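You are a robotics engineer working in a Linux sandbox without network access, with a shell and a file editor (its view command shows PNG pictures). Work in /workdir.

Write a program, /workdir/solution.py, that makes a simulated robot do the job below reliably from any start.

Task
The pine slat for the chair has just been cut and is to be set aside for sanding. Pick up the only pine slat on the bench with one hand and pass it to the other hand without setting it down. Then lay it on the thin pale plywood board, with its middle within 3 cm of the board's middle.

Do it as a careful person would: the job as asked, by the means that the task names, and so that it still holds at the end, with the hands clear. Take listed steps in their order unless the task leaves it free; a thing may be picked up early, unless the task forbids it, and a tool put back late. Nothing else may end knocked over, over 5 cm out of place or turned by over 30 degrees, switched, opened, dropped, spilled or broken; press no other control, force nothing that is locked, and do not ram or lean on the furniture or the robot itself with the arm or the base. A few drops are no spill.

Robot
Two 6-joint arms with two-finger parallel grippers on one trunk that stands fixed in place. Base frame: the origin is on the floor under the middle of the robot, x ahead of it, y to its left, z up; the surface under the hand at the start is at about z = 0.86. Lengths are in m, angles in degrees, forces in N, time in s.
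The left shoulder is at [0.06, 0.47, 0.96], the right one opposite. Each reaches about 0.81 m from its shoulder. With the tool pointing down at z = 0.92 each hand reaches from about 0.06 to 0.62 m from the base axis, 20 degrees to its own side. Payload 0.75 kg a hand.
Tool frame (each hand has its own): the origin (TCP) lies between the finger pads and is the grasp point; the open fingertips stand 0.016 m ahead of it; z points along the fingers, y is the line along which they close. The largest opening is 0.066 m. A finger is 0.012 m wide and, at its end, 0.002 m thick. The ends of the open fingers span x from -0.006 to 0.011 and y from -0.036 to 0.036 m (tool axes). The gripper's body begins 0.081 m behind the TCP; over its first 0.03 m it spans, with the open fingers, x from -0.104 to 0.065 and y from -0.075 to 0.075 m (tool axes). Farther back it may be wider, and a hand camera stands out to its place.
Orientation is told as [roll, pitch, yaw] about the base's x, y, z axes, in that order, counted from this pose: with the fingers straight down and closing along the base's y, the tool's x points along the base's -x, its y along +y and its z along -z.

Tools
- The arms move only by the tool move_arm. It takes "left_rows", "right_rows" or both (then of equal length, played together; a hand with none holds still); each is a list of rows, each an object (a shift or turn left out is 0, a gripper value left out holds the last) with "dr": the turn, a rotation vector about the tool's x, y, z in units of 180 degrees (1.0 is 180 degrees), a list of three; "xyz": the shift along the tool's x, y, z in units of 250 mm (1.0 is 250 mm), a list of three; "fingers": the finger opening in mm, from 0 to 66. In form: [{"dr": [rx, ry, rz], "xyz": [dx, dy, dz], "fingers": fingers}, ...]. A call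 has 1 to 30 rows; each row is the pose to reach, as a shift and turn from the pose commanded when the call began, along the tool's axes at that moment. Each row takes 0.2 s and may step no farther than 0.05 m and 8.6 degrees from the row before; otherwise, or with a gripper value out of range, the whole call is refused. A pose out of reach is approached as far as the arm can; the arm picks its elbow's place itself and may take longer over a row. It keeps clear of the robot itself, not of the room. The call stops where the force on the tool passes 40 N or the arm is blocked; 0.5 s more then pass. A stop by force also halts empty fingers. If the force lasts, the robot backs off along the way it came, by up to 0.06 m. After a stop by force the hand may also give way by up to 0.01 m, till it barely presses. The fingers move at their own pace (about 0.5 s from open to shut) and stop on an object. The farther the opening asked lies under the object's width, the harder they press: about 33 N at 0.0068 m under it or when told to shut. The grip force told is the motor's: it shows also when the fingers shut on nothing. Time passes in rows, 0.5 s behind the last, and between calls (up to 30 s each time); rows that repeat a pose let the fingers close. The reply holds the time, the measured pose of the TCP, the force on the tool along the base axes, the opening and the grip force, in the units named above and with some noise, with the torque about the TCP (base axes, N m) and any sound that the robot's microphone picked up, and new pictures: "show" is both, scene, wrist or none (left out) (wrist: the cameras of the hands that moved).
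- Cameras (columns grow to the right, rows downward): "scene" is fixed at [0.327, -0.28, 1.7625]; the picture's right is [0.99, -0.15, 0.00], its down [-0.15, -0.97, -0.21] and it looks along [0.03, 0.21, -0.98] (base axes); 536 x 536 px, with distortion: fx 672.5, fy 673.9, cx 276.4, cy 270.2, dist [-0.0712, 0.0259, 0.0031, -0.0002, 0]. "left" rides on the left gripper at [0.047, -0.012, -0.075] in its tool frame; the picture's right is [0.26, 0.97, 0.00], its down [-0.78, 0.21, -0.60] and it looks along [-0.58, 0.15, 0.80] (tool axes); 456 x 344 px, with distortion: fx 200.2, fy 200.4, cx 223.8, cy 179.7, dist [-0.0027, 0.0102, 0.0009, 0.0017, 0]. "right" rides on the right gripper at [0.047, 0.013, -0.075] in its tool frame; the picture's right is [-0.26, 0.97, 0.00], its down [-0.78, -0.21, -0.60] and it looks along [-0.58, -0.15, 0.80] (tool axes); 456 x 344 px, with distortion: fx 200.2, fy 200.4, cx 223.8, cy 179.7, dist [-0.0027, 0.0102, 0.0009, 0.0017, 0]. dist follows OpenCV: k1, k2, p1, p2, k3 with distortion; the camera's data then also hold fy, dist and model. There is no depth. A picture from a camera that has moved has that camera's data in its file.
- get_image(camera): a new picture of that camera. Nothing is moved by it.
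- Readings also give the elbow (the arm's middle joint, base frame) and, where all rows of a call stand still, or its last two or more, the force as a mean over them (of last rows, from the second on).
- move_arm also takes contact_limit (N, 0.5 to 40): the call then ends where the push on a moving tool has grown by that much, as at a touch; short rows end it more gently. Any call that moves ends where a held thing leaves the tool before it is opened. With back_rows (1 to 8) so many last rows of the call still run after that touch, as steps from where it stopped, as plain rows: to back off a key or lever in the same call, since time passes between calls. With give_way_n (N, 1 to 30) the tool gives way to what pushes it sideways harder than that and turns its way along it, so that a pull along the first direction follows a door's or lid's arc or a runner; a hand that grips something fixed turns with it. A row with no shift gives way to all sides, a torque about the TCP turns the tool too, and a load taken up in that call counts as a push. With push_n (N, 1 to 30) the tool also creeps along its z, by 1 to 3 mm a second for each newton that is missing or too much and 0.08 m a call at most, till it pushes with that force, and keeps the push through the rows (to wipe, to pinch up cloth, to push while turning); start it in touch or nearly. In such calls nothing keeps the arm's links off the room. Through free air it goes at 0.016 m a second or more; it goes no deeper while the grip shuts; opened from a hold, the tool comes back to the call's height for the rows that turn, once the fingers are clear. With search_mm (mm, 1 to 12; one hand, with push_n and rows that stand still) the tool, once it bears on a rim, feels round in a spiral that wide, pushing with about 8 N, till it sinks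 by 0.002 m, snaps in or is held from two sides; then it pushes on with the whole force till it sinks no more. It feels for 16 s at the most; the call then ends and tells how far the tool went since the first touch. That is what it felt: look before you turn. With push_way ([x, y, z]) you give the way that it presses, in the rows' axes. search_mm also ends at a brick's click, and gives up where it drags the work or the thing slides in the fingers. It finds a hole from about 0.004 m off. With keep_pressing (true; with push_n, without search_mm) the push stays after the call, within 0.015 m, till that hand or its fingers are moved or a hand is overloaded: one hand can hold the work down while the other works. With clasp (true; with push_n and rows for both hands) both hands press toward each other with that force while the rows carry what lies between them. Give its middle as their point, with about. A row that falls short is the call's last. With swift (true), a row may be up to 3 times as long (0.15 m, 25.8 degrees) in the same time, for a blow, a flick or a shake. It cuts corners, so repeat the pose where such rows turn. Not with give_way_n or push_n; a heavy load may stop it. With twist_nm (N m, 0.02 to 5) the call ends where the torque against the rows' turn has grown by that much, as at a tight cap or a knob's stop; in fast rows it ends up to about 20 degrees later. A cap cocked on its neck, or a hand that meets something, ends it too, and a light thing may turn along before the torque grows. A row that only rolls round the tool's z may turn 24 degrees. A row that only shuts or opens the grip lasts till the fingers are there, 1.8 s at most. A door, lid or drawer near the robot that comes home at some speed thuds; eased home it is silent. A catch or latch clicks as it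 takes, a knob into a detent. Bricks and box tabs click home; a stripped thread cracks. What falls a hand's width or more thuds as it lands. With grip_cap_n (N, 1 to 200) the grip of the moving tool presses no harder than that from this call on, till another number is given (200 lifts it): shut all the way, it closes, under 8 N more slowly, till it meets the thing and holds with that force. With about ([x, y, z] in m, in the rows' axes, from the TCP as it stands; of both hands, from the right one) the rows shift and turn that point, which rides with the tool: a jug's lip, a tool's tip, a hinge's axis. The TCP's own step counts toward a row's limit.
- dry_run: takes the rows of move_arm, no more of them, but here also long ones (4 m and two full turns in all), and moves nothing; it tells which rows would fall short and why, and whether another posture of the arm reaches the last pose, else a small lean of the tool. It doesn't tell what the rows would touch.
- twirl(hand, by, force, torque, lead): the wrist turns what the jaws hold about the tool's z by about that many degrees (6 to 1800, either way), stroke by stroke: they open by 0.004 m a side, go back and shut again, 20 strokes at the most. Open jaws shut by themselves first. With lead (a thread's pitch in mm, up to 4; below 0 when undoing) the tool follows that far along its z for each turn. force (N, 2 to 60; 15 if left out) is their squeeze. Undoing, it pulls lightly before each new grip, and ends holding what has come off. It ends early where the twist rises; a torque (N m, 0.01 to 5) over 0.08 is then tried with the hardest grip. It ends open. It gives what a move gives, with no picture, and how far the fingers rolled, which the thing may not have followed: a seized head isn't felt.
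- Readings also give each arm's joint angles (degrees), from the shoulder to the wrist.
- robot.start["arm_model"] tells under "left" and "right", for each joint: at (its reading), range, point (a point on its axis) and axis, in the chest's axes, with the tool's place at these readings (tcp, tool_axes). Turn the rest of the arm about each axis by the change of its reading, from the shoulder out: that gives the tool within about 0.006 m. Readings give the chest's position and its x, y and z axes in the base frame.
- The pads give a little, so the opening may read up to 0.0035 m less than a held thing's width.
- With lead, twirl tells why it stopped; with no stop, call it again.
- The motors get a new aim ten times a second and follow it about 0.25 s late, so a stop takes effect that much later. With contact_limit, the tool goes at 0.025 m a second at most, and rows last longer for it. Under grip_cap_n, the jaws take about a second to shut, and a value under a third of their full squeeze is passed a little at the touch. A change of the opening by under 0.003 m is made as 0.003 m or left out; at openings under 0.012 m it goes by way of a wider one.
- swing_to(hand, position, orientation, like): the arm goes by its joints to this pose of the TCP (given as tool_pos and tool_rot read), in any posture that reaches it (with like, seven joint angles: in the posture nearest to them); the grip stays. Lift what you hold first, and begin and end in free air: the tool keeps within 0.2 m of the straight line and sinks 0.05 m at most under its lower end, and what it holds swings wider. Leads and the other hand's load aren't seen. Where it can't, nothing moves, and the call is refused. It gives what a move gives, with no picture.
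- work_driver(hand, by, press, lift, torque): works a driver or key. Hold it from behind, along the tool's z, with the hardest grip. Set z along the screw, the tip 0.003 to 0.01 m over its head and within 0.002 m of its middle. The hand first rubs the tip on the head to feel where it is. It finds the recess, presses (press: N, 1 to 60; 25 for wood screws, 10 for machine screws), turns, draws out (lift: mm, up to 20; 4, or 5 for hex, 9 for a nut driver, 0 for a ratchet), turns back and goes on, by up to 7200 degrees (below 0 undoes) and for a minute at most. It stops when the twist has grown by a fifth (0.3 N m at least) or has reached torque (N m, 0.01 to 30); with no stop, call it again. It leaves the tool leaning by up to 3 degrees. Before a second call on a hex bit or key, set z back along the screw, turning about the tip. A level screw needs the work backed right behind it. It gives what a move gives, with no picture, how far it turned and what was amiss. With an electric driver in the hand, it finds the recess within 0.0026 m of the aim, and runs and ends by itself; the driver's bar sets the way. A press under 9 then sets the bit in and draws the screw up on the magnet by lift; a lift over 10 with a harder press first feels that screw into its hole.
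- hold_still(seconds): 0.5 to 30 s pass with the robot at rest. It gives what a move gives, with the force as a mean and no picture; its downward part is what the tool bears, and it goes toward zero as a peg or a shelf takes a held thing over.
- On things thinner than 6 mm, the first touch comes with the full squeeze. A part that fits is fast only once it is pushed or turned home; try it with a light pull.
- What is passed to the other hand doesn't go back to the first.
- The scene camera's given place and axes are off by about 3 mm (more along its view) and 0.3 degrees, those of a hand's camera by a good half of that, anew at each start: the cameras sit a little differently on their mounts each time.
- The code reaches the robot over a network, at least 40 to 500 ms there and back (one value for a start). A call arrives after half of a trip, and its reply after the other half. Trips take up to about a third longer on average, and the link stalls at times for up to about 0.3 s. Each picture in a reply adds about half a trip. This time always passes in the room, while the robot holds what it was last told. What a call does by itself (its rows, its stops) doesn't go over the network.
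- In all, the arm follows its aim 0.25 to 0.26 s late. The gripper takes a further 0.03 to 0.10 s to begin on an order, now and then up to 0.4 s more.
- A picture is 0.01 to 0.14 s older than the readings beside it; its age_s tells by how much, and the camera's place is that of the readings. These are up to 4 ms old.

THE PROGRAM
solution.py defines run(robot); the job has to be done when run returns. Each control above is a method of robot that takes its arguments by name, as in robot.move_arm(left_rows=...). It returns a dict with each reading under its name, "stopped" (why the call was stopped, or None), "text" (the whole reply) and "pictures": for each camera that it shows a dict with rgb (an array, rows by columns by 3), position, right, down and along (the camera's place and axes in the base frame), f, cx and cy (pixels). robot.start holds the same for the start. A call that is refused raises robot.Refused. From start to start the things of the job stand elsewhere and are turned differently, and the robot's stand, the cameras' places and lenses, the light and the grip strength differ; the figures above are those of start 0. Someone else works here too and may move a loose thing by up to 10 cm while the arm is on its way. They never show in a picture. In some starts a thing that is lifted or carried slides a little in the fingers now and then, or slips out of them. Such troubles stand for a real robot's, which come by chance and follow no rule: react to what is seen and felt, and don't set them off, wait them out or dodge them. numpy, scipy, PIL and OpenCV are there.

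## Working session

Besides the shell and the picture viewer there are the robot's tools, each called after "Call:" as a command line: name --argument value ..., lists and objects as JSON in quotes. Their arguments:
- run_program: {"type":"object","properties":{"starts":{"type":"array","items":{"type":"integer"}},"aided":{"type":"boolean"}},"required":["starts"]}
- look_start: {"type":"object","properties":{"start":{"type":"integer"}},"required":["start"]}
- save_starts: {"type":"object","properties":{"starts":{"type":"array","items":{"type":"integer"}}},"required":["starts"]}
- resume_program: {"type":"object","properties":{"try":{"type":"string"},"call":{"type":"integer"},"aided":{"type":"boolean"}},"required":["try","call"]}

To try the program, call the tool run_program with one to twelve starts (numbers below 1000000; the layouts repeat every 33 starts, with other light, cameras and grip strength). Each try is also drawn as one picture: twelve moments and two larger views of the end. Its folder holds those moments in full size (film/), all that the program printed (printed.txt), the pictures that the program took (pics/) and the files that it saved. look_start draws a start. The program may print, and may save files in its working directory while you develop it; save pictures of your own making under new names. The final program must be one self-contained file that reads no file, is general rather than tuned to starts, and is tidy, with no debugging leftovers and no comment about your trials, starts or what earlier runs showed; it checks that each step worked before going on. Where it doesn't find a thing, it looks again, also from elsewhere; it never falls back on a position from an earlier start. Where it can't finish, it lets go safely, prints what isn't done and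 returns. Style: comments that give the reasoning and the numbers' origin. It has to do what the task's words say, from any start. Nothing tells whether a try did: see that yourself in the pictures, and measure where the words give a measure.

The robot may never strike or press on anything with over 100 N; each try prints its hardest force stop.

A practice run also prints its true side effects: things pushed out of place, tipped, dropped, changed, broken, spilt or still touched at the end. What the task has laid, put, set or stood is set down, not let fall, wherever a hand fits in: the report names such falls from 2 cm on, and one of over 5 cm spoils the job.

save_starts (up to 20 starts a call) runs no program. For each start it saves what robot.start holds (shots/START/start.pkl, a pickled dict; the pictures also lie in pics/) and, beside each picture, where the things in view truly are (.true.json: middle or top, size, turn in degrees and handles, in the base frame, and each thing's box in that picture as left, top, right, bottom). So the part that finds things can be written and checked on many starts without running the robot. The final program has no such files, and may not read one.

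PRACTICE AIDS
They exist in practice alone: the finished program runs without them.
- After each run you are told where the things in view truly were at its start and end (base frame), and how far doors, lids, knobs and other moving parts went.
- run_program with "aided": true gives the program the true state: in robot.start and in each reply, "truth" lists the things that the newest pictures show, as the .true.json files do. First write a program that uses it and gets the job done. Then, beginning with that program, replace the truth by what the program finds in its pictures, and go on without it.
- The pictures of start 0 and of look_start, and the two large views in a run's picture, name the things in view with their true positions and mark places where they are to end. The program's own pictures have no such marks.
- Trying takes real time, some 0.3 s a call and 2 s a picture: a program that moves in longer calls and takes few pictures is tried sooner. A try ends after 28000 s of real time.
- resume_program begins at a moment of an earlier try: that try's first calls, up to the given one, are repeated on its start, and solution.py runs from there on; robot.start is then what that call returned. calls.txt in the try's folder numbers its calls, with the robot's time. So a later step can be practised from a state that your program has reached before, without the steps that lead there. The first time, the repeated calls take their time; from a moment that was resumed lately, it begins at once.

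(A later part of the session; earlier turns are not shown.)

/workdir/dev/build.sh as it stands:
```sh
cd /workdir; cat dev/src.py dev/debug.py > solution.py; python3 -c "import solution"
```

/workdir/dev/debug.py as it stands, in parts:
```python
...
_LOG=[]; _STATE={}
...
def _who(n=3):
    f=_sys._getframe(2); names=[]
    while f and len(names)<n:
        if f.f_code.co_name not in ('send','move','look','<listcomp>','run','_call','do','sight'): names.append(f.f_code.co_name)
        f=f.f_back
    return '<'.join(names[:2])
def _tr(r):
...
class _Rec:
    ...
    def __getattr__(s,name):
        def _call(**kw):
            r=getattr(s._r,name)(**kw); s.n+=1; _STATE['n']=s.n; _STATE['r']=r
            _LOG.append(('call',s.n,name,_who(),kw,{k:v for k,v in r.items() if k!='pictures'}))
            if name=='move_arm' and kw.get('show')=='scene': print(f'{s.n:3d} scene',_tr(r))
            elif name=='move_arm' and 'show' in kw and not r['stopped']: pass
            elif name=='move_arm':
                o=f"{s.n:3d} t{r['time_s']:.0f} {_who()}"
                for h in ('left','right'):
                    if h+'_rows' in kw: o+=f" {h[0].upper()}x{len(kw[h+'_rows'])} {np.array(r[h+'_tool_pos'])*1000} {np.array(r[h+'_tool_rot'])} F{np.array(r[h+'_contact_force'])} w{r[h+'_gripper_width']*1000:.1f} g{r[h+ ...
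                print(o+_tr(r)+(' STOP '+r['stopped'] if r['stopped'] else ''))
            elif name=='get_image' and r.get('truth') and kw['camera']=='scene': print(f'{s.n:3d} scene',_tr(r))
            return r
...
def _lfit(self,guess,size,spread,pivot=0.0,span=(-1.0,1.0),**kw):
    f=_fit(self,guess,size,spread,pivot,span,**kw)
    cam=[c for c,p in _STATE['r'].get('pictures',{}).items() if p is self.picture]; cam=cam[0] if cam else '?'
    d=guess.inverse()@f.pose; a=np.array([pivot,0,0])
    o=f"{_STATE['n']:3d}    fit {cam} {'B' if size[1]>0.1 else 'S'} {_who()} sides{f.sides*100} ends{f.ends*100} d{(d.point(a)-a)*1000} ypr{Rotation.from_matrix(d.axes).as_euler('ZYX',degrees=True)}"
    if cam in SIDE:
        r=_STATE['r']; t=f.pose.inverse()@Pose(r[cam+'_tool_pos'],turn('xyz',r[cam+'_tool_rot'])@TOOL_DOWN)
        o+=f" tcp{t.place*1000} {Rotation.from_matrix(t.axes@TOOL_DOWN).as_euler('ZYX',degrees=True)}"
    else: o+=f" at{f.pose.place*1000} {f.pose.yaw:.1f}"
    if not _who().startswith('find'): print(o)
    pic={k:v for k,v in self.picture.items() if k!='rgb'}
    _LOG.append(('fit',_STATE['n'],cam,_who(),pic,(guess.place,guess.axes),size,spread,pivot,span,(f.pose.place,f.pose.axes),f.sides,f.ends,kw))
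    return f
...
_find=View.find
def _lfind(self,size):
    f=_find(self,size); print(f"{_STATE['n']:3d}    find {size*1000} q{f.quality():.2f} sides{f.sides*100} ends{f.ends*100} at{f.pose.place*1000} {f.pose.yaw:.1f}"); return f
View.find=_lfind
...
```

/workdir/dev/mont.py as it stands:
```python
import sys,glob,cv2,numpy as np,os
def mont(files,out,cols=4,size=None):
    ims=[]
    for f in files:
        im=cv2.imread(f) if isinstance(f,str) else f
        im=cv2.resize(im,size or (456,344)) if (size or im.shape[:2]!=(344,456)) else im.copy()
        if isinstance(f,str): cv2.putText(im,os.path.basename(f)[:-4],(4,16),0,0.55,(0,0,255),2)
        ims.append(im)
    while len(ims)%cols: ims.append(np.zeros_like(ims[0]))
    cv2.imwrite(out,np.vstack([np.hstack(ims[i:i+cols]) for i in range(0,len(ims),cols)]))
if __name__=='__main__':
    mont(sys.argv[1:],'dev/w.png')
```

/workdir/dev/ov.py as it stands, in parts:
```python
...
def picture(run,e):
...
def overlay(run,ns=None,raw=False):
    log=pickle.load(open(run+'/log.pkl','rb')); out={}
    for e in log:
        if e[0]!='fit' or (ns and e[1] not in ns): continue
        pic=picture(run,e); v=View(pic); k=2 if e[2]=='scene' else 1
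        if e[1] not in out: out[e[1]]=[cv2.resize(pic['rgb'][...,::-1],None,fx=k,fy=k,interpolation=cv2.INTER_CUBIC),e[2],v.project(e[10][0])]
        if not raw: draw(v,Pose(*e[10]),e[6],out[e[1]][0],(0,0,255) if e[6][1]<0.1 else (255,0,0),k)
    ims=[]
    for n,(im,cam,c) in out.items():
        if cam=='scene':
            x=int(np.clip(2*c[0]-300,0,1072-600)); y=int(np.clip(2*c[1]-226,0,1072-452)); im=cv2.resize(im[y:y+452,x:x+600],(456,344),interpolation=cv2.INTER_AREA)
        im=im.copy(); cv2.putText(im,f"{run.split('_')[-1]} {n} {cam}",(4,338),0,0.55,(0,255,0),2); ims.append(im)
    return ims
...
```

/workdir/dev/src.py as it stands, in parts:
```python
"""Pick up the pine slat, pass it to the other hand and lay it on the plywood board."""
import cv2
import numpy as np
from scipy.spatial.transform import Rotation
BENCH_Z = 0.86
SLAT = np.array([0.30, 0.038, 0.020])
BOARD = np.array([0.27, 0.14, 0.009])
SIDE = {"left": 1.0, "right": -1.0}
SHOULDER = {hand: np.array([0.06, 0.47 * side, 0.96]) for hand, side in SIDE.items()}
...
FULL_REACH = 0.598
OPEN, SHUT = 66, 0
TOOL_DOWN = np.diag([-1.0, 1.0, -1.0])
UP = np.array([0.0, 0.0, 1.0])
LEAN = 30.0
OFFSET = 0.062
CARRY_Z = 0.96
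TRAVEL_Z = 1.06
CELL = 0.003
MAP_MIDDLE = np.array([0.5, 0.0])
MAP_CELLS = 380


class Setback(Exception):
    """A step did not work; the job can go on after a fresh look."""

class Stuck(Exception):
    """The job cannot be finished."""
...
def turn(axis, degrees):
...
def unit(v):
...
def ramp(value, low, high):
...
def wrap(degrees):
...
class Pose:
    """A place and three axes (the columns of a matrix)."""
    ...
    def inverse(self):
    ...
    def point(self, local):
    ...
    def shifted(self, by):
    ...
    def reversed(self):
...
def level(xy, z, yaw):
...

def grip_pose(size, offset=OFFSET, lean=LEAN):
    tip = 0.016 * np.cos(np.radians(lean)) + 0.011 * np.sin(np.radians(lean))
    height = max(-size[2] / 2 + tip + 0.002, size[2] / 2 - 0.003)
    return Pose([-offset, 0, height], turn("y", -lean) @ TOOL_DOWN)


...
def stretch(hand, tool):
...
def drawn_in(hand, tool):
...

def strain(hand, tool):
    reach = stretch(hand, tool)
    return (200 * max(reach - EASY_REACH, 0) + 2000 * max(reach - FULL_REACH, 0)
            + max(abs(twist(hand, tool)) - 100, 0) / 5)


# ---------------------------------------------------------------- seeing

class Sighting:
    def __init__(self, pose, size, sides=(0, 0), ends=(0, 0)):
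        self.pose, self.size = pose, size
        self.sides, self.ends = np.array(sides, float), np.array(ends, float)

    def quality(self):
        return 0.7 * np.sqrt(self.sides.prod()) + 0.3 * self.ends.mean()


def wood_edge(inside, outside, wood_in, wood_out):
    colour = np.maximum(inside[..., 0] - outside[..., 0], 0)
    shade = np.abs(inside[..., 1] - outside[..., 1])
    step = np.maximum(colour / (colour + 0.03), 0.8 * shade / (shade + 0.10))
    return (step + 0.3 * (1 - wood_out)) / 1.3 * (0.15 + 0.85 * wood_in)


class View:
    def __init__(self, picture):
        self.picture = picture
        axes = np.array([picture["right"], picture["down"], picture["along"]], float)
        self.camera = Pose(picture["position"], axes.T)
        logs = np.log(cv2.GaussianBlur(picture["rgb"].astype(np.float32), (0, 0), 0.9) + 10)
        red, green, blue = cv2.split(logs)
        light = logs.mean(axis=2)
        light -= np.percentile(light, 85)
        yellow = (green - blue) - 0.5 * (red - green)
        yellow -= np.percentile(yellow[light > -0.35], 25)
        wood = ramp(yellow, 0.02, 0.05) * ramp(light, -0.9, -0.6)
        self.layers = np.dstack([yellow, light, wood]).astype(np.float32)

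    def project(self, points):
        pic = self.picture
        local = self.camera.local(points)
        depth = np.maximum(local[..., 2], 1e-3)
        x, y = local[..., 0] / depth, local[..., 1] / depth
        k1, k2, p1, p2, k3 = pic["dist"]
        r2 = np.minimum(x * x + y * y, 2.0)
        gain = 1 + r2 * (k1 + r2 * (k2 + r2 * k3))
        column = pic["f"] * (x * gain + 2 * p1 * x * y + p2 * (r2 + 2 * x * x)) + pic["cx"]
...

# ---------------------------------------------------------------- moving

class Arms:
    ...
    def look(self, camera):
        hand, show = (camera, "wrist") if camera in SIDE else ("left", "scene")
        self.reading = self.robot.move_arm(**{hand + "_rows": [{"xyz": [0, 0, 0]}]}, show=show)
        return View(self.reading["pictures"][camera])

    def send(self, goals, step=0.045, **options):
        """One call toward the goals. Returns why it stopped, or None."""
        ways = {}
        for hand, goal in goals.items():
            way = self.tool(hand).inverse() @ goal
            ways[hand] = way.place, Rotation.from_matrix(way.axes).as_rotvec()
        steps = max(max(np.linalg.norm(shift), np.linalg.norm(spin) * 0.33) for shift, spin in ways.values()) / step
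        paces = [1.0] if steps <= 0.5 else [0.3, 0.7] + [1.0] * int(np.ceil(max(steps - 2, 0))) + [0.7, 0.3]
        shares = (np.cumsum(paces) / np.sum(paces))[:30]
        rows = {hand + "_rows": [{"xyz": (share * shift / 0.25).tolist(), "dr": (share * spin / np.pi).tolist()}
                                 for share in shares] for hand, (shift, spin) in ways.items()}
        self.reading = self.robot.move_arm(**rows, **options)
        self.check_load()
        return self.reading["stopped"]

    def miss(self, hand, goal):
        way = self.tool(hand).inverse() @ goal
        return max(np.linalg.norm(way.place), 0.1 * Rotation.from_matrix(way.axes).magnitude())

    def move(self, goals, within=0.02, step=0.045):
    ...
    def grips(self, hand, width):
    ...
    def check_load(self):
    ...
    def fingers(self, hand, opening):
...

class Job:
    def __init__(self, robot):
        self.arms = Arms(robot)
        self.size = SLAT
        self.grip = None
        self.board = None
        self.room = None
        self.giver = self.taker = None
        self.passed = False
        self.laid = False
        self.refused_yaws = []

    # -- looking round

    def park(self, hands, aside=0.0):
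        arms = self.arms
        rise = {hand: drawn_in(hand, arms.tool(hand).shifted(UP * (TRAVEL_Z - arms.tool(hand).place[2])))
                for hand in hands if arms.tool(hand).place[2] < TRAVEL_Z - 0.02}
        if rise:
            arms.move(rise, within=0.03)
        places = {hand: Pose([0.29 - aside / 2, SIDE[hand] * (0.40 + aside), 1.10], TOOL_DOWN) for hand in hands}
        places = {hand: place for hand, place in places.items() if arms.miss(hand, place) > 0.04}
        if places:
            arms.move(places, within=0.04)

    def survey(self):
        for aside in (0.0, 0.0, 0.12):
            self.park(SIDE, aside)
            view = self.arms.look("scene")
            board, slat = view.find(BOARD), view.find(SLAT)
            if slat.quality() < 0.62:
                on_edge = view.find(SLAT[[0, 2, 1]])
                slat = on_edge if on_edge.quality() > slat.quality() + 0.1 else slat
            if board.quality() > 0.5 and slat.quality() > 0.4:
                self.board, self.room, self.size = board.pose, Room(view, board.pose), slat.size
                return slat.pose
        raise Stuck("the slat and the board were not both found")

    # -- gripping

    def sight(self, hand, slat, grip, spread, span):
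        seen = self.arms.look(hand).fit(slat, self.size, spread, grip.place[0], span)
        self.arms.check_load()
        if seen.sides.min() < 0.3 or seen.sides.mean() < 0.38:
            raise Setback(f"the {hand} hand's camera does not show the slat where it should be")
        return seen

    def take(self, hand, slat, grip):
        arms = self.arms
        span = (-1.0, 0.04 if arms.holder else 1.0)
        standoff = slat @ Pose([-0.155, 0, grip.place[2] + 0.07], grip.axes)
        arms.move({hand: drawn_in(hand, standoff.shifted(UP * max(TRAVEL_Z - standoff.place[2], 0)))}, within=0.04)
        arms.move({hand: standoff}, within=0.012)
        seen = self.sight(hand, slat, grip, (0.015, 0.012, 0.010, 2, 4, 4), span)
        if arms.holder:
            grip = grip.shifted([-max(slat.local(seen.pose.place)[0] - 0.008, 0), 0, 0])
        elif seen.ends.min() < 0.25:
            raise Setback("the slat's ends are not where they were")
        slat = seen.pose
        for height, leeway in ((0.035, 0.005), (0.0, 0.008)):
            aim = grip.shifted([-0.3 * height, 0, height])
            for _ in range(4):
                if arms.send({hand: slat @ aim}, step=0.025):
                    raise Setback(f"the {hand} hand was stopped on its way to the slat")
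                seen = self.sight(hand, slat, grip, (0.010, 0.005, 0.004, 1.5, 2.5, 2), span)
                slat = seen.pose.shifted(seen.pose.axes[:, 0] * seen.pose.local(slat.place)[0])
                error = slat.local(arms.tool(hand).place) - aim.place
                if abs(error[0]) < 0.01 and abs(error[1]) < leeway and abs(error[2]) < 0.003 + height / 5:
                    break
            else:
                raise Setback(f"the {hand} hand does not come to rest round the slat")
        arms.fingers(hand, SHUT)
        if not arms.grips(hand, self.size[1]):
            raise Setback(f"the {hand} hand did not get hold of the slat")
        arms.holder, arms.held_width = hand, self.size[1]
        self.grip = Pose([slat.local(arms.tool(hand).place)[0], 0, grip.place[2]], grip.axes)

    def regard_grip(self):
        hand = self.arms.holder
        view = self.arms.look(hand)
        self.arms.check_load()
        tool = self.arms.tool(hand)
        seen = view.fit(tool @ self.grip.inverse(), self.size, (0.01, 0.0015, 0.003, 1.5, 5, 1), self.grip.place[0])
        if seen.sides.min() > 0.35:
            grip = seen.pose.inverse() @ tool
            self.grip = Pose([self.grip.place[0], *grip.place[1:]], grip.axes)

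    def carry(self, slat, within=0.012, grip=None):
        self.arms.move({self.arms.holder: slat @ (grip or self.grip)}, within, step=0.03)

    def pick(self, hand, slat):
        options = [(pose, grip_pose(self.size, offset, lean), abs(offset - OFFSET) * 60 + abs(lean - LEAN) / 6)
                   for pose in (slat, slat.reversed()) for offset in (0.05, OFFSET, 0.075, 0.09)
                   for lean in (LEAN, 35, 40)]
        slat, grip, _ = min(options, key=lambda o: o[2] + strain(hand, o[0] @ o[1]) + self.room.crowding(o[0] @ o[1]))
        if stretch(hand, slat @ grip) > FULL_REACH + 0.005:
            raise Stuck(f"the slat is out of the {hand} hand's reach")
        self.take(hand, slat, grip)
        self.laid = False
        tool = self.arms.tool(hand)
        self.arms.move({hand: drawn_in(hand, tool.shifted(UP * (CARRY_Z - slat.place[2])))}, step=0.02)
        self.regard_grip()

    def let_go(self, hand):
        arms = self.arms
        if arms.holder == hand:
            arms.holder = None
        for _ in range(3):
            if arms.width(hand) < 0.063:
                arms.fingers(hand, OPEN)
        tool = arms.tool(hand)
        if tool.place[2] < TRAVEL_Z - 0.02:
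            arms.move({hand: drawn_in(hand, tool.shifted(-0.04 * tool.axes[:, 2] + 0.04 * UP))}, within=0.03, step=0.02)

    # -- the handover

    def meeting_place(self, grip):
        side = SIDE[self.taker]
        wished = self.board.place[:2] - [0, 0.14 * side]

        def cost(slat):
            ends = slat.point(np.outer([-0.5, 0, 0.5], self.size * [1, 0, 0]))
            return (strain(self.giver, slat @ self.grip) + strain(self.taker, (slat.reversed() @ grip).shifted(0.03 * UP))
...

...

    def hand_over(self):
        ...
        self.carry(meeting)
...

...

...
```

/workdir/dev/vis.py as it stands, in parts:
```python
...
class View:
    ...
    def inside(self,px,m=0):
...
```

View /workdir/dev/w.png

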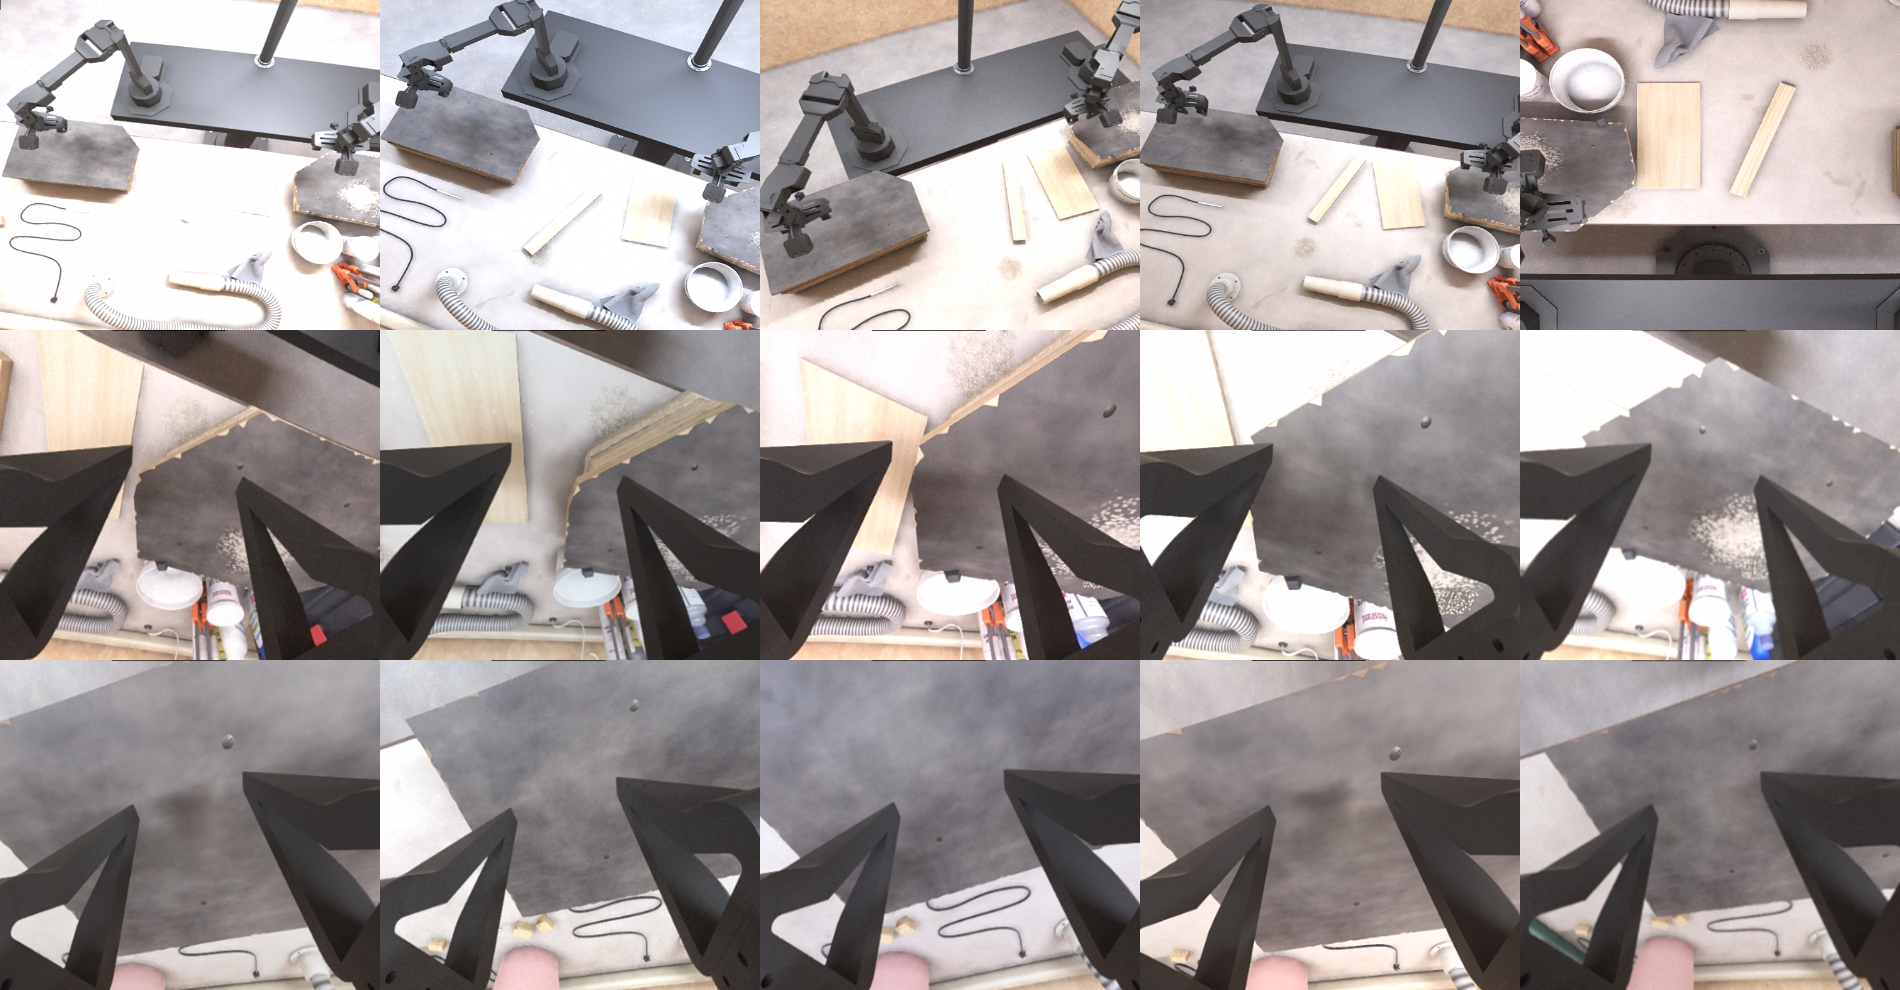

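```bash
cd /workdir; cp dev/src.py dev/src_v1.py; python3 - <<'E'
s=open('dev/src.py').read()
a=s.index('# ---------------------------------------------------------------- seeing')
b=s.index('# ---------------------------------------------------------------- moving')
seeing='''# ---------------------------------------------------------------- seeing

class Sighting:
    def __init__(self, pose, size, sides=(0, 0), ends=(0, 0)):
        self.pose, self.size = pose, size
        self.sides, self.ends = np.array(sides, float), np.array(ends, float)

    def quality(self):
        return self.sides.prod() ** (1 / 3) * np.maximum(self.ends, 0.1).prod() ** (1 / 6)


def wood_edge(inside, outside, deep, far):
    colour = np.maximum(inside[..., YELLOW] - outside[..., YELLOW], 0)
    shade = np.abs(inside[..., LIGHT] - outside[..., LIGHT])
    step = np.maximum(colour / (colour + 0.03), 0.8 * shade / (shade + 0.10))
    strength = (step + 0.3 * (1 - far[..., WOOD])) / 1.3 * (0.15 + 0.85 * deep[..., WOOD])
    blind = np.maximum(inside[..., BLIND], outside[..., BLIND])
    return strength * (1 - blind) + 0.3 * blind


def bench_grid(z):
    steps = (np.arange(MAP_CELLS) - MAP_CELLS / 2) * CELL
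    x, y = np.meshgrid(MAP_MIDDLE[0] + steps, MAP_MIDDLE[1] + steps)
    return np.dstack([x, y, np.full_like(x, z)])


def over_board(board, points):
    return np.all(np.abs(board.local(points)[..., :2]) < BOARD[:2] / 2, axis=-1)


class View:
    def __init__(self, picture, steady):
        self.picture = picture
        self.steady = steady
        self.board = None
        axes = np.array([picture["right"], picture["down"], picture["along"]], float)
        self.camera = Pose(picture["position"], axes.T)
        logs = np.log(cv2.GaussianBlur(picture["rgb"].astype(np.float32), (0, 0), 0.9) + 10)
        red, green, blue = cv2.split(logs)
        light = logs.mean(axis=2)
        light -= np.percentile(light, 85)
        yellow = (green - blue) - 0.5 * (red - green)
        yellow -= np.percentile(yellow[light > -0.35], 25)
        wood = ramp(yellow, 0.02, 0.05) * ramp(light, -0.9, -0.6)
        self.layers = np.dstack([yellow, light, wood, ramp(-light, 1.0, 1.4)]).astype(np.float32)

    def project(self, points):
        pic = self.picture
        local = self.camera.local(points)
        depth = np.maximum(local[..., 2], 1e-3)
        x, y = local[..., 0] / depth, local[..., 1] / depth
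        k1, k2, p1, p2, k3 = pic["dist"]
        r2 = np.minimum(x * x + y * y, 2.0)
        gain = 1 + r2 * (k1 + r2 * (k2 + r2 * k3))
        column = pic["f"] * (x * gain + 2 * p1 * x * y + p2 * (r2 + 2 * x * x)) + pic["cx"]
        row = pic["fy"] * (y * gain + p1 * (r2 + 2 * y * y) + 2 * p2 * x * y) + pic["cy"]
        return np.stack([column, row], axis=-1)

    def shows(self, pixels, margin=0):
        last = np.array(self.layers.shape[1::-1]) - 1
        return np.all((pixels >= margin) & (pixels <= last - margin), axis=-1)

    def sample(self, pixels):
        grid = pixels.reshape(-1, pixels.shape[-2], 2).astype(np.float32)
        values = cv2.remap(self.layers, grid, None, cv2.INTER_LINEAR, borderMode=cv2.BORDER_REPLICATE)
        return values.reshape(pixels.shape[:-1] + (-1,))

    def from_above(self, z):
        pixels = self.project(bench_grid(z))
        return self.sample(pixels), self.shows(pixels)

    def outline(self, places, axes, size, along, stations):
        across = 1 - along
        sign = np.array([1.0, -1.0])
        eye = np.einsum("nij,ni->nj", axes, self.camera.place - places)
        face_seen = eye[:, across, None] * sign > size[across] / 2
        points = np.zeros((len(places), 2, len(stations), 3))
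        points[..., along] = stations
        points[..., across] = sign[:, None] * size[across] / 2
        points[..., 2] = np.where(face_seen, -size[2] / 2, size[2] / 2)[..., None]
        return self.project(places[:, None, None] + points @ axes.transpose(0, 2, 1)[:, None])

    def edge_strength(self, pixels, gap):
        outward = unit(pixels[:, :, -1] - pixels[:, :, 0])[..., ::-1] * [1, -1]
        middle = pixels.mean(axis=2)
        outward *= np.sign(np.sum(outward * (middle - middle[:, ::-1]), axis=-1, keepdims=True))
        samples = (self.sample(pixels + reach * outward[:, :, None]) for reach in (-gap, gap, -gap - 2, gap + 3))
        return (wood_edge(*samples) * self.shows(pixels)).mean(axis=2)

    def fit(self, guess, size, spread, pivot=0.0, span=(-1.0, 1.0)):
        """spread: along, across, up (m), roll, pitch, yaw (deg)"""
        inner = size[0] / 2 - 0.02
        line = np.linspace(max(span[0], -inner), min(span[1], inner), 200)
        pixels = self.project(guess.point(np.outer(line, [1, 0, 0]) + UP * size[2] / 2))
        seen = self.shows(pixels, margin=8)
        if seen.sum() < 20:
            return Sighting(guess, size)
        run = np.r_[0, np.cumsum(np.linalg.norm(np.diff(pixels[seen], axis=0), axis=1) ** 0.7)]
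        stations = np.interp(np.linspace(0, run[-1], 24), run, line[seen]), np.linspace(-0.4, 0.4, 7) * size[1]
        arm = np.array([pivot, 0, 0])
        scale = np.r_[spread[:3], np.radians(spread[3:])]

        def poses(trials):
            change = trials * scale
            axes = guess.axes @ Rotation.from_rotvec(change[:, 3:]).as_matrix()
            return guess.point(arm + change[:, :3]) - axes @ arm, axes

        def edges(trials, gap):
            boxes = poses(trials)
            return [self.edge_strength(self.outline(*boxes, size, along, stations[along]), gap) for along in (0, 1)]

        def ranked(trials, gap):
            sides, ends = edges(trials, gap)
            merit = np.sqrt(sides.prod(axis=1)) + 0.15 * ends.sum(axis=1) - 0.004 * np.sum(trials ** 2, axis=1)
            return trials[np.argsort(-merit)]

        rng = np.random.default_rng(0)
        trials = rng.normal(0, 1.5, (3000, 6)) * (scale > 0)
        coarse = (7, 6, 5, 4) if not self.steady else ()
        for gap in coarse + (3, 2.5, 2, 1.5, 1.5, 1.5, 1.5):
            best = ranked(trials, gap)[:80]
            a, b, c = best[rng.integers(0, 80, (3, 700))]
            trials = np.vstack([best, a + 0.6 * (b - c) + rng.normal(0, 0.004 * gap, a.shape) * (scale > 0)])
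        slid = np.tile(best[:10].mean(axis=0), (200, 1))
        slid[:, 0] = np.linspace(-3, 3, 200)
        winner = ranked(slid, 1.5)[:1]
        (place,), (axes,) = poses(winner)
        (sides,), (ends,) = edges(winner, 2)
        return Sighting(Pose(place, axes), size, sides, ends)

    def candidates(self, size, count=5):
        layers, shown = self.from_above(BENCH_Z + size[2])
        layers[~shown] = 0
        length, width = (int(round(s / CELL)) for s in size[:2])
        half = MAP_CELLS / 2
        peaks = []
        for yaw in range(-90, 90, 2):
            turned = cv2.warpAffine(layers, cv2.getRotationMatrix2D((half, half), yaw, 1), shown.shape)
            found = []
            for axis, run, offset in ((0, (length, 1), width // 2), (1, (1, width), length // 2)):
                mean = cv2.blur(turned, (5, 1) if axis == 0 else (1, 5))
                slack = 3 if self.steady else 3 + 2 * (offset // 10)
                for sign in (1, -1):
                    edge = cv2.blur(wood_edge(*(np.roll(mean, sign * cells, axis) for cells in (1, -1, 2, -2))), run)
                    edge = cv2.dilate(edge, np.ones((slack, 1) if axis == 0 else (1, slack)))
                    found.append(np.roll(edge, -sign * offset, axis))
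            match = np.sqrt(np.abs(found[0] * found[1])) + 0.2 * (found[2] + found[3])
            match *= cv2.blur(turned[..., WOOD], (length, width))
            row, column = np.unravel_index(match.argmax(), match.shape)
            xy = MAP_MIDDLE + turn("z", yaw)[:2, :2] @ ((np.array([column, row]) - half) * CELL)
            peaks.append((match[row, column], level(xy, BENCH_Z + size[2] / 2, yaw)))
        poses = []
        for _, pose in sorted(peaks, key=lambda peak: -peak[0]):
            if not any(apart(pose, other) < 0.012 and abs(pose.yaw - other.yaw) < 7 for other in poses):
                poses.append(pose)
        return poses[:count]

    def find(self, size, hint=None):
        fits = []
        for pose in self.candidates(size) + ([hint] if hint else []):
            raised = self.board and over_board(self.board, pose.place)
            guess = level(pose.place, BENCH_Z + size[2] / 2 + (BOARD[2] if raised else 0), pose.yaw)
            fits.append(self.fit(guess, size, (0.008, 0.005, 0, 0, 0, 2) if self.steady else (0.012, 0.01, 0.01, 2.5, 2.5, 3)))
        return max(fits, key=Sighting.quality)

    def settle_on(self, board):
        """Returns the board's level pose"""
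        upright = Rotation.from_rotvec(np.cross(board.axes[:, 2], UP)).as_matrix()
        ray = upright @ (board.place - self.camera.place)
        z = BENCH_Z + BOARD[2] / 2
        self.camera = Pose([*self.camera.place[:2], z - ray[2]], upright @ self.camera.axes)
        self.board = level(self.camera.place + ray, z, board.yaw)
        self.steady = True
        known = np.zeros(self.layers.shape[:2], np.uint8)
        for along in (0, 1):
            stations = np.linspace(-0.5, 0.5, 9) * BOARD[along]
            edges = self.outline(self.board.place[None], self.board.axes[None], BOARD, along, stations)[0]
            cv2.polylines(known, list(np.round(edges).astype(np.int32)), False, 1, thickness=5)
        self.layers[known > 0, BLIND] = 1
        return self.board


class Room:
    def __init__(self, view, board):
        layers, shown = view.from_above(BENCH_Z)
        on_board = over_board(board, bench_grid(BENCH_Z))
        darker = np.median(layers[on_board & shown, LIGHT]) - layers[..., LIGHT]
        blocked = (((darker > 0.27) | (layers[..., YELLOW] > 0.13)) & shown & ~on_board).astype(np.uint8)
        blocked = cv2.morphologyEx(blocked, cv2.MORPH_CLOSE, np.ones((3, 3), np.uint8))
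        blocked = cv2.morphologyEx(blocked, cv2.MORPH_OPEN, np.ones((11, 11), np.uint8))
        self.distance = CELL * (cv2.distanceTransform(1 - blocked, cv2.DIST_L2, 5)
                                - cv2.distanceTransform(blocked, cv2.DIST_L2, 5))

    def lack(self, points, wanted):
        cells = np.round((points[:, :2] - MAP_MIDDLE) / CELL + MAP_CELLS / 2).astype(int)
        cells = np.clip(cells, 0, MAP_CELLS - 1)
        return np.maximum(wanted - self.distance[cells[:, 1], cells[:, 0]], 0).max()

    def crowding(self, slat, tool):
        body = tool.point([[x, y, -0.081] for x in (0, 0.065) for y in (-0.075, 0.075)])
        ends = slat.point([[x * SLAT[0] / 2, y * SLAT[1] / 2, 0] for x in (-1, 1) for y in (-1, 1)])
        return 150 * self.lack(body, 0.028) + 600 * self.lack(body, 0.008) + 150 * self.lack(ends, 0.015)


'''
s=s[:a]+seeing+s[b:]
s=s.replace('''MAP_CELLS = 380
''','''MAP_CELLS = 380
YELLOW, LIGHT, WOOD, BLIND = range(4)
HOVER = 0.04
SPOTS = [(0.48, 0.0), (0.52, -0.18), (0.45, 0.12), (0.5, -0.34), (0.62, -0.1)]
''')
s=s.replace('''def grip_pose(''','''def apart(one, other):
    return np.linalg.norm((one.place - other.place)[:2])


def grip_pose(''')
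s=s.replace('''def strain(''','''def lookout(hand, spot):
    return drawn_in(hand, level(spot, BENCH_Z, -80 * SIDE[hand]) @ Pose([-0.20, 0.02 * -SIDE[hand], 0.24], turn("y", -32) @ TOOL_DOWN))


def strain(''')
s=s.replace('return View(self.reading["pictures"][camera])','self.check_load()\n        return View(self.reading["pictures"][camera], steady=camera not in SIDE)')
s=s.replace('''    def miss(self''','''    def nudge(self, hand, shift):
        """Returns how far the hand followed"""
        before = self.tool(hand)
        self.send({hand: before.shifted(shift)}, step=0.01)
        return self.tool(hand).place - before.place

    def miss(self''')
a=s.index('class Job:')
job='''class Job:
    def __init__(self, robot):
        self.arms = Arms(robot)
        self.size = SLAT
        self.grip = None
        self.board = None
        self.room = None
        self.scene_is_clear = True
        self.giver, self.taker = "right", "left"
        self.passed = False
        self.laid = None
        self.refused_yaws = []

    # -- looking round

    def rise(self, hand, z):
        tool = self.arms.tool(hand)
        if tool.place[2] < z - 0.02:
            self.arms.move({hand: drawn_in(hand, tool.shifted(UP * (z - tool.place[2])))}, within=0.03, step=0.03)

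    def park(self, hands):
        places = {hand: Pose([0.29, SIDE[hand] * 0.40, 1.10], TOOL_DOWN) for hand in hands}
        places = {hand: place for hand, place in places.items() if self.arms.miss(hand, place) > 0.04}
        for hand in places:
            self.rise(hand, TRAVEL_Z)
        if places:
            self.arms.move(places, within=0.04)

    def hand_views(self, spots):
        for spot in spots:
            place = lookout(self.giver, spot)
            if self.arms.miss(self.giver, place) > 0.03:
                self.arms.move({self.giver: place}, within=0.03)
            yield self.arms.look(self.giver)

    def spot_board(self, view):
        from_scene = view.steady
        seen = view.find(BOARD, self.board)
        if not convincing(seen, self.board) or (from_scene and FORCE_WRIST):
            return False
        self.board = view.settle_on(seen.pose)
        self.scene_is_clear = from_scene
        return True

    def spot_slat(self, view):
        if view.picture["f"] > 400 and FORCE_WRIST:
            return None
        seen = view.find(SLAT, self.laid)
        if seen.quality() < 0.62:
            on_edge = view.find(SLAT[[0, 2, 1]])
            seen = on_edge if on_edge.quality() > seen.quality() + 0.1 else seen
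        return seen if convincing(seen, self.laid) else None

    def survey(self):
        """Find the board and, unless it is held, the slat."""
        self.park(SIDE)
        scene = self.arms.look("scene")
        board_seen, slat = False, None
        for view in chain([scene], self.hand_views(([self.board.place] if self.board else []) + SPOTS)):
            board_seen = self.spot_board(view) or board_seen
            if not self.arms.holder:
                slat = self.spot_slat(view) or slat
            if board_seen and (slat or self.arms.holder):
                self.room = Room(scene, self.board)
                return slat
        raise Stuck("the slat was not found" if board_seen else "the board was not found")

    # -- gripping

    def sight(self, hand, slat, grip, spread):
        seen = self.arms.look(hand).fit(slat, self.size, spread, grip.place[0], (-1.0, 0.04 if self.arms.holder else 1.0))
        if seen.sides.min() < 0.3 or seen.sides.mean() < 0.38:
            raise Setback(f"the {hand} hand's camera does not show the slat where it should be")
        if not self.arms.holder and seen.ends[0] < 0.25:
            raise Setback("the slat's far end is not where it was")
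        return seen

    def take(self, hand, slat, grip):
        arms = self.arms
        standoff = slat @ Pose([-0.155, 0, grip.place[2] + 0.07], grip.axes)
        arms.move({hand: drawn_in(hand, standoff.shifted(UP * max(TRAVEL_Z - standoff.place[2], 0)))}, within=0.04)
        arms.move({hand: standoff}, within=0.012)
        seen = self.sight(hand, slat, grip, (0.015, 0.012, 0.010, 2, 4, 4))
        if arms.holder:
            grip = grip.shifted([-max(slat.local(seen.pose.place)[0] - 0.008, 0), 0, 0])
        elif seen.ends[1] < 0.25:
            raise Setback("the slat's near end is not where it was")
        slat = seen.pose
        for height, leeway in ((0.035, 0.005), (0.0, 0.008)):
            aim = grip.shifted([-0.3 * height, 0, height])
            for _ in range(4):
                if arms.send({hand: slat @ aim}, step=0.025):
                    raise Setback(f"the {hand} hand was stopped on its way to the slat")
                seen = self.sight(hand, slat, grip, (0.010, 0.005, 0.004, 1.5, 2.5, 2))
                slat = seen.pose.shifted(seen.pose.axes[:, 0] * seen.pose.local(slat.place)[0])
                error = slat.local(arms.tool(hand).place) - aim.place
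                if abs(error[0]) < 0.01 and abs(error[1]) < leeway and abs(error[2]) < 0.003 + height / 5:
                    break
            else:
                raise Setback(f"the {hand} hand does not come to rest round the slat")
        arms.fingers(hand, SHUT)
        if not arms.grips(hand, self.size[1]):
            raise Setback(f"the {hand} hand did not get hold of the slat")
        arms.holder, arms.held_width = hand, self.size[1]
        self.grip = Pose([slat.local(arms.tool(hand).place)[0], 0, grip.place[2]], grip.axes)

    def held_slat(self):
        return self.arms.tool(self.arms.holder) @ self.grip.inverse()

    def regard_grip(self):
        hand = self.arms.holder
        view = self.arms.look(hand)
        seen = view.fit(self.held_slat(), self.size, (0.01, 0.0015, 0.003, 1.5, 5, 1), self.grip.place[0])
        if seen.sides.min() > 0.35:
            grip = seen.pose.inverse() @ self.arms.tool(hand)
            self.grip = Pose([self.grip.place[0], *grip.place[1:]], grip.axes)

    def carry(self, slat, within=0.012):
        self.arms.move({self.arms.holder: slat @ self.grip}, within, step=0.03)

    def pick(self, hand, slat):
        options = [(pose, grip_pose(self.size, offset, lean), abs(offset - OFFSET) * 60 + abs(lean - LEAN) / 6)
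                   for pose in (slat, slat.reversed()) for offset in (0.05, OFFSET, 0.075, 0.09)
                   for lean in (LEAN, 35, 40)]
        slat, grip, _ = min(options, key=lambda o: o[2] + strain(hand, o[0] @ o[1]) + self.room.crowding(o[0], o[0] @ o[1]))
        if stretch(hand, slat @ grip) > FULL_REACH + 0.005:
            raise Stuck(f"the slat is out of the {hand} hand's reach")
        self.take(hand, slat, grip)
        self.laid = None
        tool = self.arms.tool(hand)
        self.arms.move({hand: drawn_in(hand, tool.shifted(UP * (CARRY_Z - slat.place[2])))}, step=0.02)
        self.regard_grip()

    def let_go(self, hand):
        arms = self.arms
        if arms.holder == hand:
            arms.holder = None
        for _ in range(3):
            if arms.width(hand) < 0.063:
                arms.fingers(hand, OPEN)
        tool = arms.tool(hand)
        if tool.place[2] < TRAVEL_Z - 0.02:
            arms.move({hand: drawn_in(hand, tool.shifted(-0.04 * tool.axes[:, 2] + 0.04 * UP))}, within=0.03, step=0.02)

    # -- the handover

    def meeting_place(self, grip):
        side = SIDE[self.taker]
        wished = self.board.place[:2] - [0, 0.14 * side]

        def cost(slat):
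            ends = slat.point(np.outer([-0.5, 0, 0.5], self.size * [1, 0, 0]))
            return (strain(self.giver, slat @ self.grip) + strain(self.taker, (slat.reversed() @ grip).shifted(0.03 * UP))
                    + 40 * self.room.lack(ends, 0.06) + 20 * np.linalg.norm(slat.place[:2] - wished))

        return min((level((x, y), CARRY_Z, 90 * side) for x in np.arange(0.30, 0.55, 0.01)
                    for y in np.arange(-0.2, 0.2, 0.01)), key=cost)

    def hand_over(self):
        grip = grip_pose(self.size)
        meeting = self.meeting_place(grip)
        self.carry(meeting)
        self.regard_grip()
        if self.arms.miss(self.giver, meeting @ self.grip) > 0.012:
            self.carry(meeting)
        self.take(self.taker, self.held_slat().reversed(), grip)
        self.passed = True
        self.let_go(self.giver)
        self.park([self.giver])
        self.regard_grip()

    # -- laying down

    def resting_place(self):
        hand = self.arms.holder
        z = BENCH_Z + BOARD[2] + self.size[2] / 2

        def cost(option):
            slat, untidiness = option
            tool = slat @ self.grip
            refused = sum(max(10 - abs(wrap(slat.yaw - yaw)), 0) / 3 for yaw in self.refused_yaws)
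            return untidiness + strain(hand, tool) + self.room.crowding(slat, tool) + refused

        return min(((level(self.board.point([0, shift, 0]), z, self.board.yaw + end + askew), abs(askew) / 10 + abs(shift) * 120)
                    for end in (0, 180) for askew in np.arange(-90, 90, 2.5) for shift in (-0.006, 0, 0.006)), key=cost)[0]

    def watch(self, slat):
        """Where the held slat truly is"""
        before = self.board
        views = chain([self.arms.look("scene")] if self.scene_is_clear else [], self.hand_views([before.place]))
        view = next((view for view in views if self.spot_board(view)), None)
        if view is None:
            self.survey()
        if view is None or apart(self.board, before) > 0.015:
            raise Setback("the board is not where it was")
        seen = view.fit(slat, self.size, (0.012, 0.010, 0, 0, 0, 3), self.grip.place[0])
        return seen.pose if seen.sides.min() > 0.25 and apart(seen.pose, slat) < 0.04 else slat

    def touch_down(self):
        arms, hand = self.arms, self.arms.holder
        arms.nudge(hand, -UP * max(self.held_slat().place[2] - BENCH_Z - BOARD[2] - self.size[2] / 2, 0))
        lag = 0.0
        for _ in range(12):
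            sunk = -arms.nudge(hand, -0.008 * UP)[2]
            lag = lag + 0.008 - sunk if sunk < 0.004 else max(0.008 - sunk, 0)
            if lag > 0.011:
                break
        arms.nudge(hand, lag * UP)

    def lay_down(self):
        arms, hand = self.arms, self.arms.holder
        goal = self.resting_place()
        on_board = goal.place - self.board.place
        height = max(CARRY_Z, self.held_slat().place[2] - 0.02) - goal.place[2]
        arms.move({hand: drawn_in(hand, goal.shifted(height * UP) @ self.grip)}, step=0.03)
        self.carry(goal.shifted(HOVER * UP))
        self.regard_grip()
        felt = self.held_slat()
        seen = self.watch(level(felt.place, felt.place[2] - 0.005, felt.yaw))
        for _ in range(3):
            aim = level(felt.place + self.board.place + on_board - seen.place, goal.place[2] + HOVER, goal.yaw)
            self.carry(aim, 0.006)
            self.touch_down()
            bias, felt = seen.place - felt.place, self.held_slat()
            if felt.place[2] > goal.place[2] + 0.015:
                self.refused_yaws.append(goal.yaw)
                raise Setback("the hand met something above the board")
            seen = self.watch(level(felt.place + bias, goal.place[2], felt.yaw))
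            if apart(seen, self.board) < 0.016:
                break
        self.laid = seen
        self.let_go(hand)

    def recover(self):
        for hand in SIDE:
            if hand != self.arms.holder:
                self.let_go(hand)
                self.park([hand])
        if self.arms.holder:
            self.rise(self.arms.holder, CARRY_Z + 0.05)
            self.regard_grip()

    def advance(self):
        if not self.arms.holder:
            seen = self.survey()
            if self.laid and apart(seen.pose, self.board) < 0.025:
                self.park(SIDE)
                return True
            self.size = seen.size
            raised = BOARD[2] if over_board(self.board, seen.pose.place) else 0
            slat = level(seen.pose.place, BENCH_Z + raised + self.size[2] / 2, seen.pose.yaw)
            if not self.passed:
                self.giver, self.taker = min(permutations(SIDE), key=lambda hands: (
                    np.linalg.norm(slat.place - SHOULDER[hands[0]]) + np.linalg.norm(self.board.place - SHOULDER[hands[1]])))
            hand = self.taker if self.passed else self.giver
            self.park([other for other in SIDE if other != hand])
            self.pick(hand, slat)
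        if not self.passed:
            self.hand_over()
        self.lay_down()
        return False

    def do(self):
        troubled = False
        for _ in range(MAX_ROUNDS):
            try:
                if troubled:
                    self.recover()
                    troubled = False
                if self.advance():
                    return
            except Setback as setback:
                print("Setback:", setback)
                troubled = True
        raise Stuck("too many setbacks")


def convincing(seen, hint):
    return seen.quality() > (0.38 if hint and apart(seen.pose, hint) < 0.015 else 0.5)


FORCE_WRIST = False
MAX_ROUNDS = 5


def run(robot):
    try:
        Job(robot).do()
        print("Done.")
    except Stuck as trouble:
        print("Not done:", trouble)
'''
s=s[:a]+job
s=s.replace('import cv2\n','from itertools import chain, permutations\n\nimport cv2\n')
open('dev/src.py','w').write(s)
d=open('dev/debug.py').read()
d=d.replace('''def _lfind(self,size):
    f=_find(self,size);''','''def _lfind(self,size,hint=None):
    f=_find(self,size,hint); _LOG.append(('find',_STATE['n'],size,hint and (hint.place,hint.axes),(f.pose.place,f.pose.axes),f.sides,f.ends));''')
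d=d.replace('''print(f"{_STATE['n']:3d}    find {size*1000}''','''print(f"{_STATE['n']:3d}    find {'scene' if self.picture['f']>400 else 'hand'} {size*1000}''')
d=d.replace("pic={k:v for k,v in self.picture.items() if k!='rgb'}","pic={k:v for k,v in self.picture.items() if k!='rgb'}; pic['cam']=(self.camera.place,self.camera.axes); pic['steady']=self.steady; pic['board']=self.board and (self.board.place,self.board.axes)")
d=d.replace("'<listcomp>'","'<listcomp>','<genexpr>','nudge'")
d=d.replace("elif name=='move_arm' and 'show' in kw and not r['stopped']: pass","elif name=='move_arm' and 'show' in kw and not r['stopped']:\n                if 'hand_views' in _who(): print(f'{s.n:3d} handview',_tr(r))")
open('dev/debug.py','w').write(d)
o=open('dev/ov.py').read()
o=o.replace("pic=picture(run,e); v=View(pic);","pic=picture(run,e); v=View(pic,e[2]=='scene'); v.camera=Pose(*pic['cam']) if 'cam' in pic else v.camera;")
open('dev/ov.py','w').write(o)
E
sh dev/build.sh
cat > dev/t4.py <<'E'
# replay logged close-up fits with the present code and compare
import sys,time; sys.path.insert(0,'dev')
from common import *
from src import *
import ov
np.set_printoptions(precision=1,suppress=True,linewidth=200)
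D=[]; t0=time.time()
for run in sorted(glob.glob('runs/00[56]*')):
    for e in pickle.load(open(run+'/log.pkl','rb')):
        if e[0]!='fit' or e[2] not in SIDE or e[1]>(34 if '30' in run else 60): continue
        v=View(ov.picture(run,e),False); f=v.fit(Pose(*e[5]),*e[6:10]); old=Pose(*e[10]); d=old.inverse()@f.pose; a=np.array([e[8],0,0])
        x=np.r_[(d.point(a)-a)*1000,Rotation.from_matrix(d.axes).as_euler('ZYX',degrees=True)]; D.append(x)
        if np.abs(x[1:]).max()>1.6 or f.ends[0]<0.4: print(run[5:],e[1],e[3],x,f.sides*100,e[11]*100,f.ends*100,e[12]*100)
print(len(D),np.std(D,0),time.time()-t0)
E
python3 dev/t4.py
```

```text
005_start16 10 take<pick [-0.  -0.   0.1  0.2 -0.9 -2.1] [72.2 78.7] [74.7 78.6] [72.1  0. ] [0. 0.]
005_start16 20 take<hand_over [ 1.6 -0.   1.   0.2 -3.1 -0.2] [78.9 82.4] [79.1 82.6] [67.  48.8] [22.3 46.9]
005_start16 39 regard_grip<lay_down [-0.1 -0.4  1.6 -0.3 -1.4 -0.9] [55.1 52.3] [58.1 50.5] [43.9  0. ] [0. 0.]
006_start13 17 regard_grip<hand_over [ 0.8  0.1  0.5 -0.1  0.1  1.9] [55.9 68.8] [50.7 71.4] [71.3  0. ] [68.8  0. ]
006_start13 20 take<hand_over [-0.7  0.  -0.6  0.2  1.9 -0.1] [72.4 74.8] [72.7 75. ] [73.4 57.3] [30.1 54.1]
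006_start17 8 take<pick [-18.6  -0.1   0.    0.1  -1.6  -1.1] [78.9 80.7] [78.5 79.8] [81.7  0. ] [73.7  0. ]
006_start17 19 regard_grip<hand_over [ 5.6  1.3  5.9  1.5 -7.4 -0.1] [48.7 44.9] [50.2 49.8] [72.3  0. ] [15.1  0. ]
006_start17 22 take<hand_over [37.5  0.4 -0.4 -0.6  3.   0.9] [77.2 74.5] [70.4 74.5] [66.2 12.7] [62.4 47. ]
006_start17 24 take<hand_over [-1.2 -0.  -2.4  0.3 -0.8 -0.1] [59.3 70.4] [49.  64.5] [67.5  0. ] [62.7  0. ]
006_start17 30 take<hand_over [22.6  0.2 -0.8 -0.   0.7  2.3] [62.3 73. ] [55.2 64.8] [69.2  0. ] [65.9  0. ]
006_start17 32 take<hand_over [36.   0.1 -0.9 -0.2  1.7  1. ] [63.4 72.9] [57.9 65.4] [71.3  0. ] [70.2  0. ]
006_start2 14 regard_grip<pick [-8.2  0.1  0.2  0.1 -0.3 -0.3] [66.4 66. ] [62.6 67.6] [31.1  0. ] [29.1  0. ]
006_start2 16 regard_grip<hand_over [ 5.2  0.9  2.7  0.5 -2.   3.5] [42.5 58.3] [43.1 58.5] [81.5  0. ] [40.7  0. ]
006_start2 19 take<hand_over [ 2.7 -0.2  1.1  0.  -4.4 -1.5] [75.7 77.5] [74.1 76.8] [72.8 53.3] [19.4 52.3]
006_start2 21 take<hand_over [23.7 -0.2  0.3  0.  -1.9  0.5] [77.  79.2] [60.4 62.8] [73.2  0. ] [21.2  0. ]
006_start2 43 regard_grip<recover [ 5.9 -0.2  0.4  0.1  0.3 -2.5] [62.4 52.2] [61.9 49.7] [44.2  0. ] [42.2  0. ]
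006_start21 16 regard_grip<pick [-7.  -0.1  0.4 -0.1 -0.2  0.8] [68.2 67.5] [62.5 67. ] [37.4  0. ] [33.2  0. ]
006_start30 14 regard_grip<pick [-6.3 -0.1  0.1 -0.  -0.2  0.3] [62.5 60.6] [63.3 58.9] [34.3  0. ] [32.  0.]
006_start30 19 take<hand_over [-1.1  0.1 -0.6  0.1  1.8  0.3] [72.7 75. ] [72.5 75. ] [73.1 51.2] [44.4 48.8]
006_start30 23 take<hand_over [ 3.2  0.1 -0.5 -0.2 -0.4  2.4] [73.7 75.6] [72.2 72.4] [65.3  0. ] [63.  0.]
76 [10.9  0.2  1.   0.2  1.3  1. ] 10.732599020004272
```

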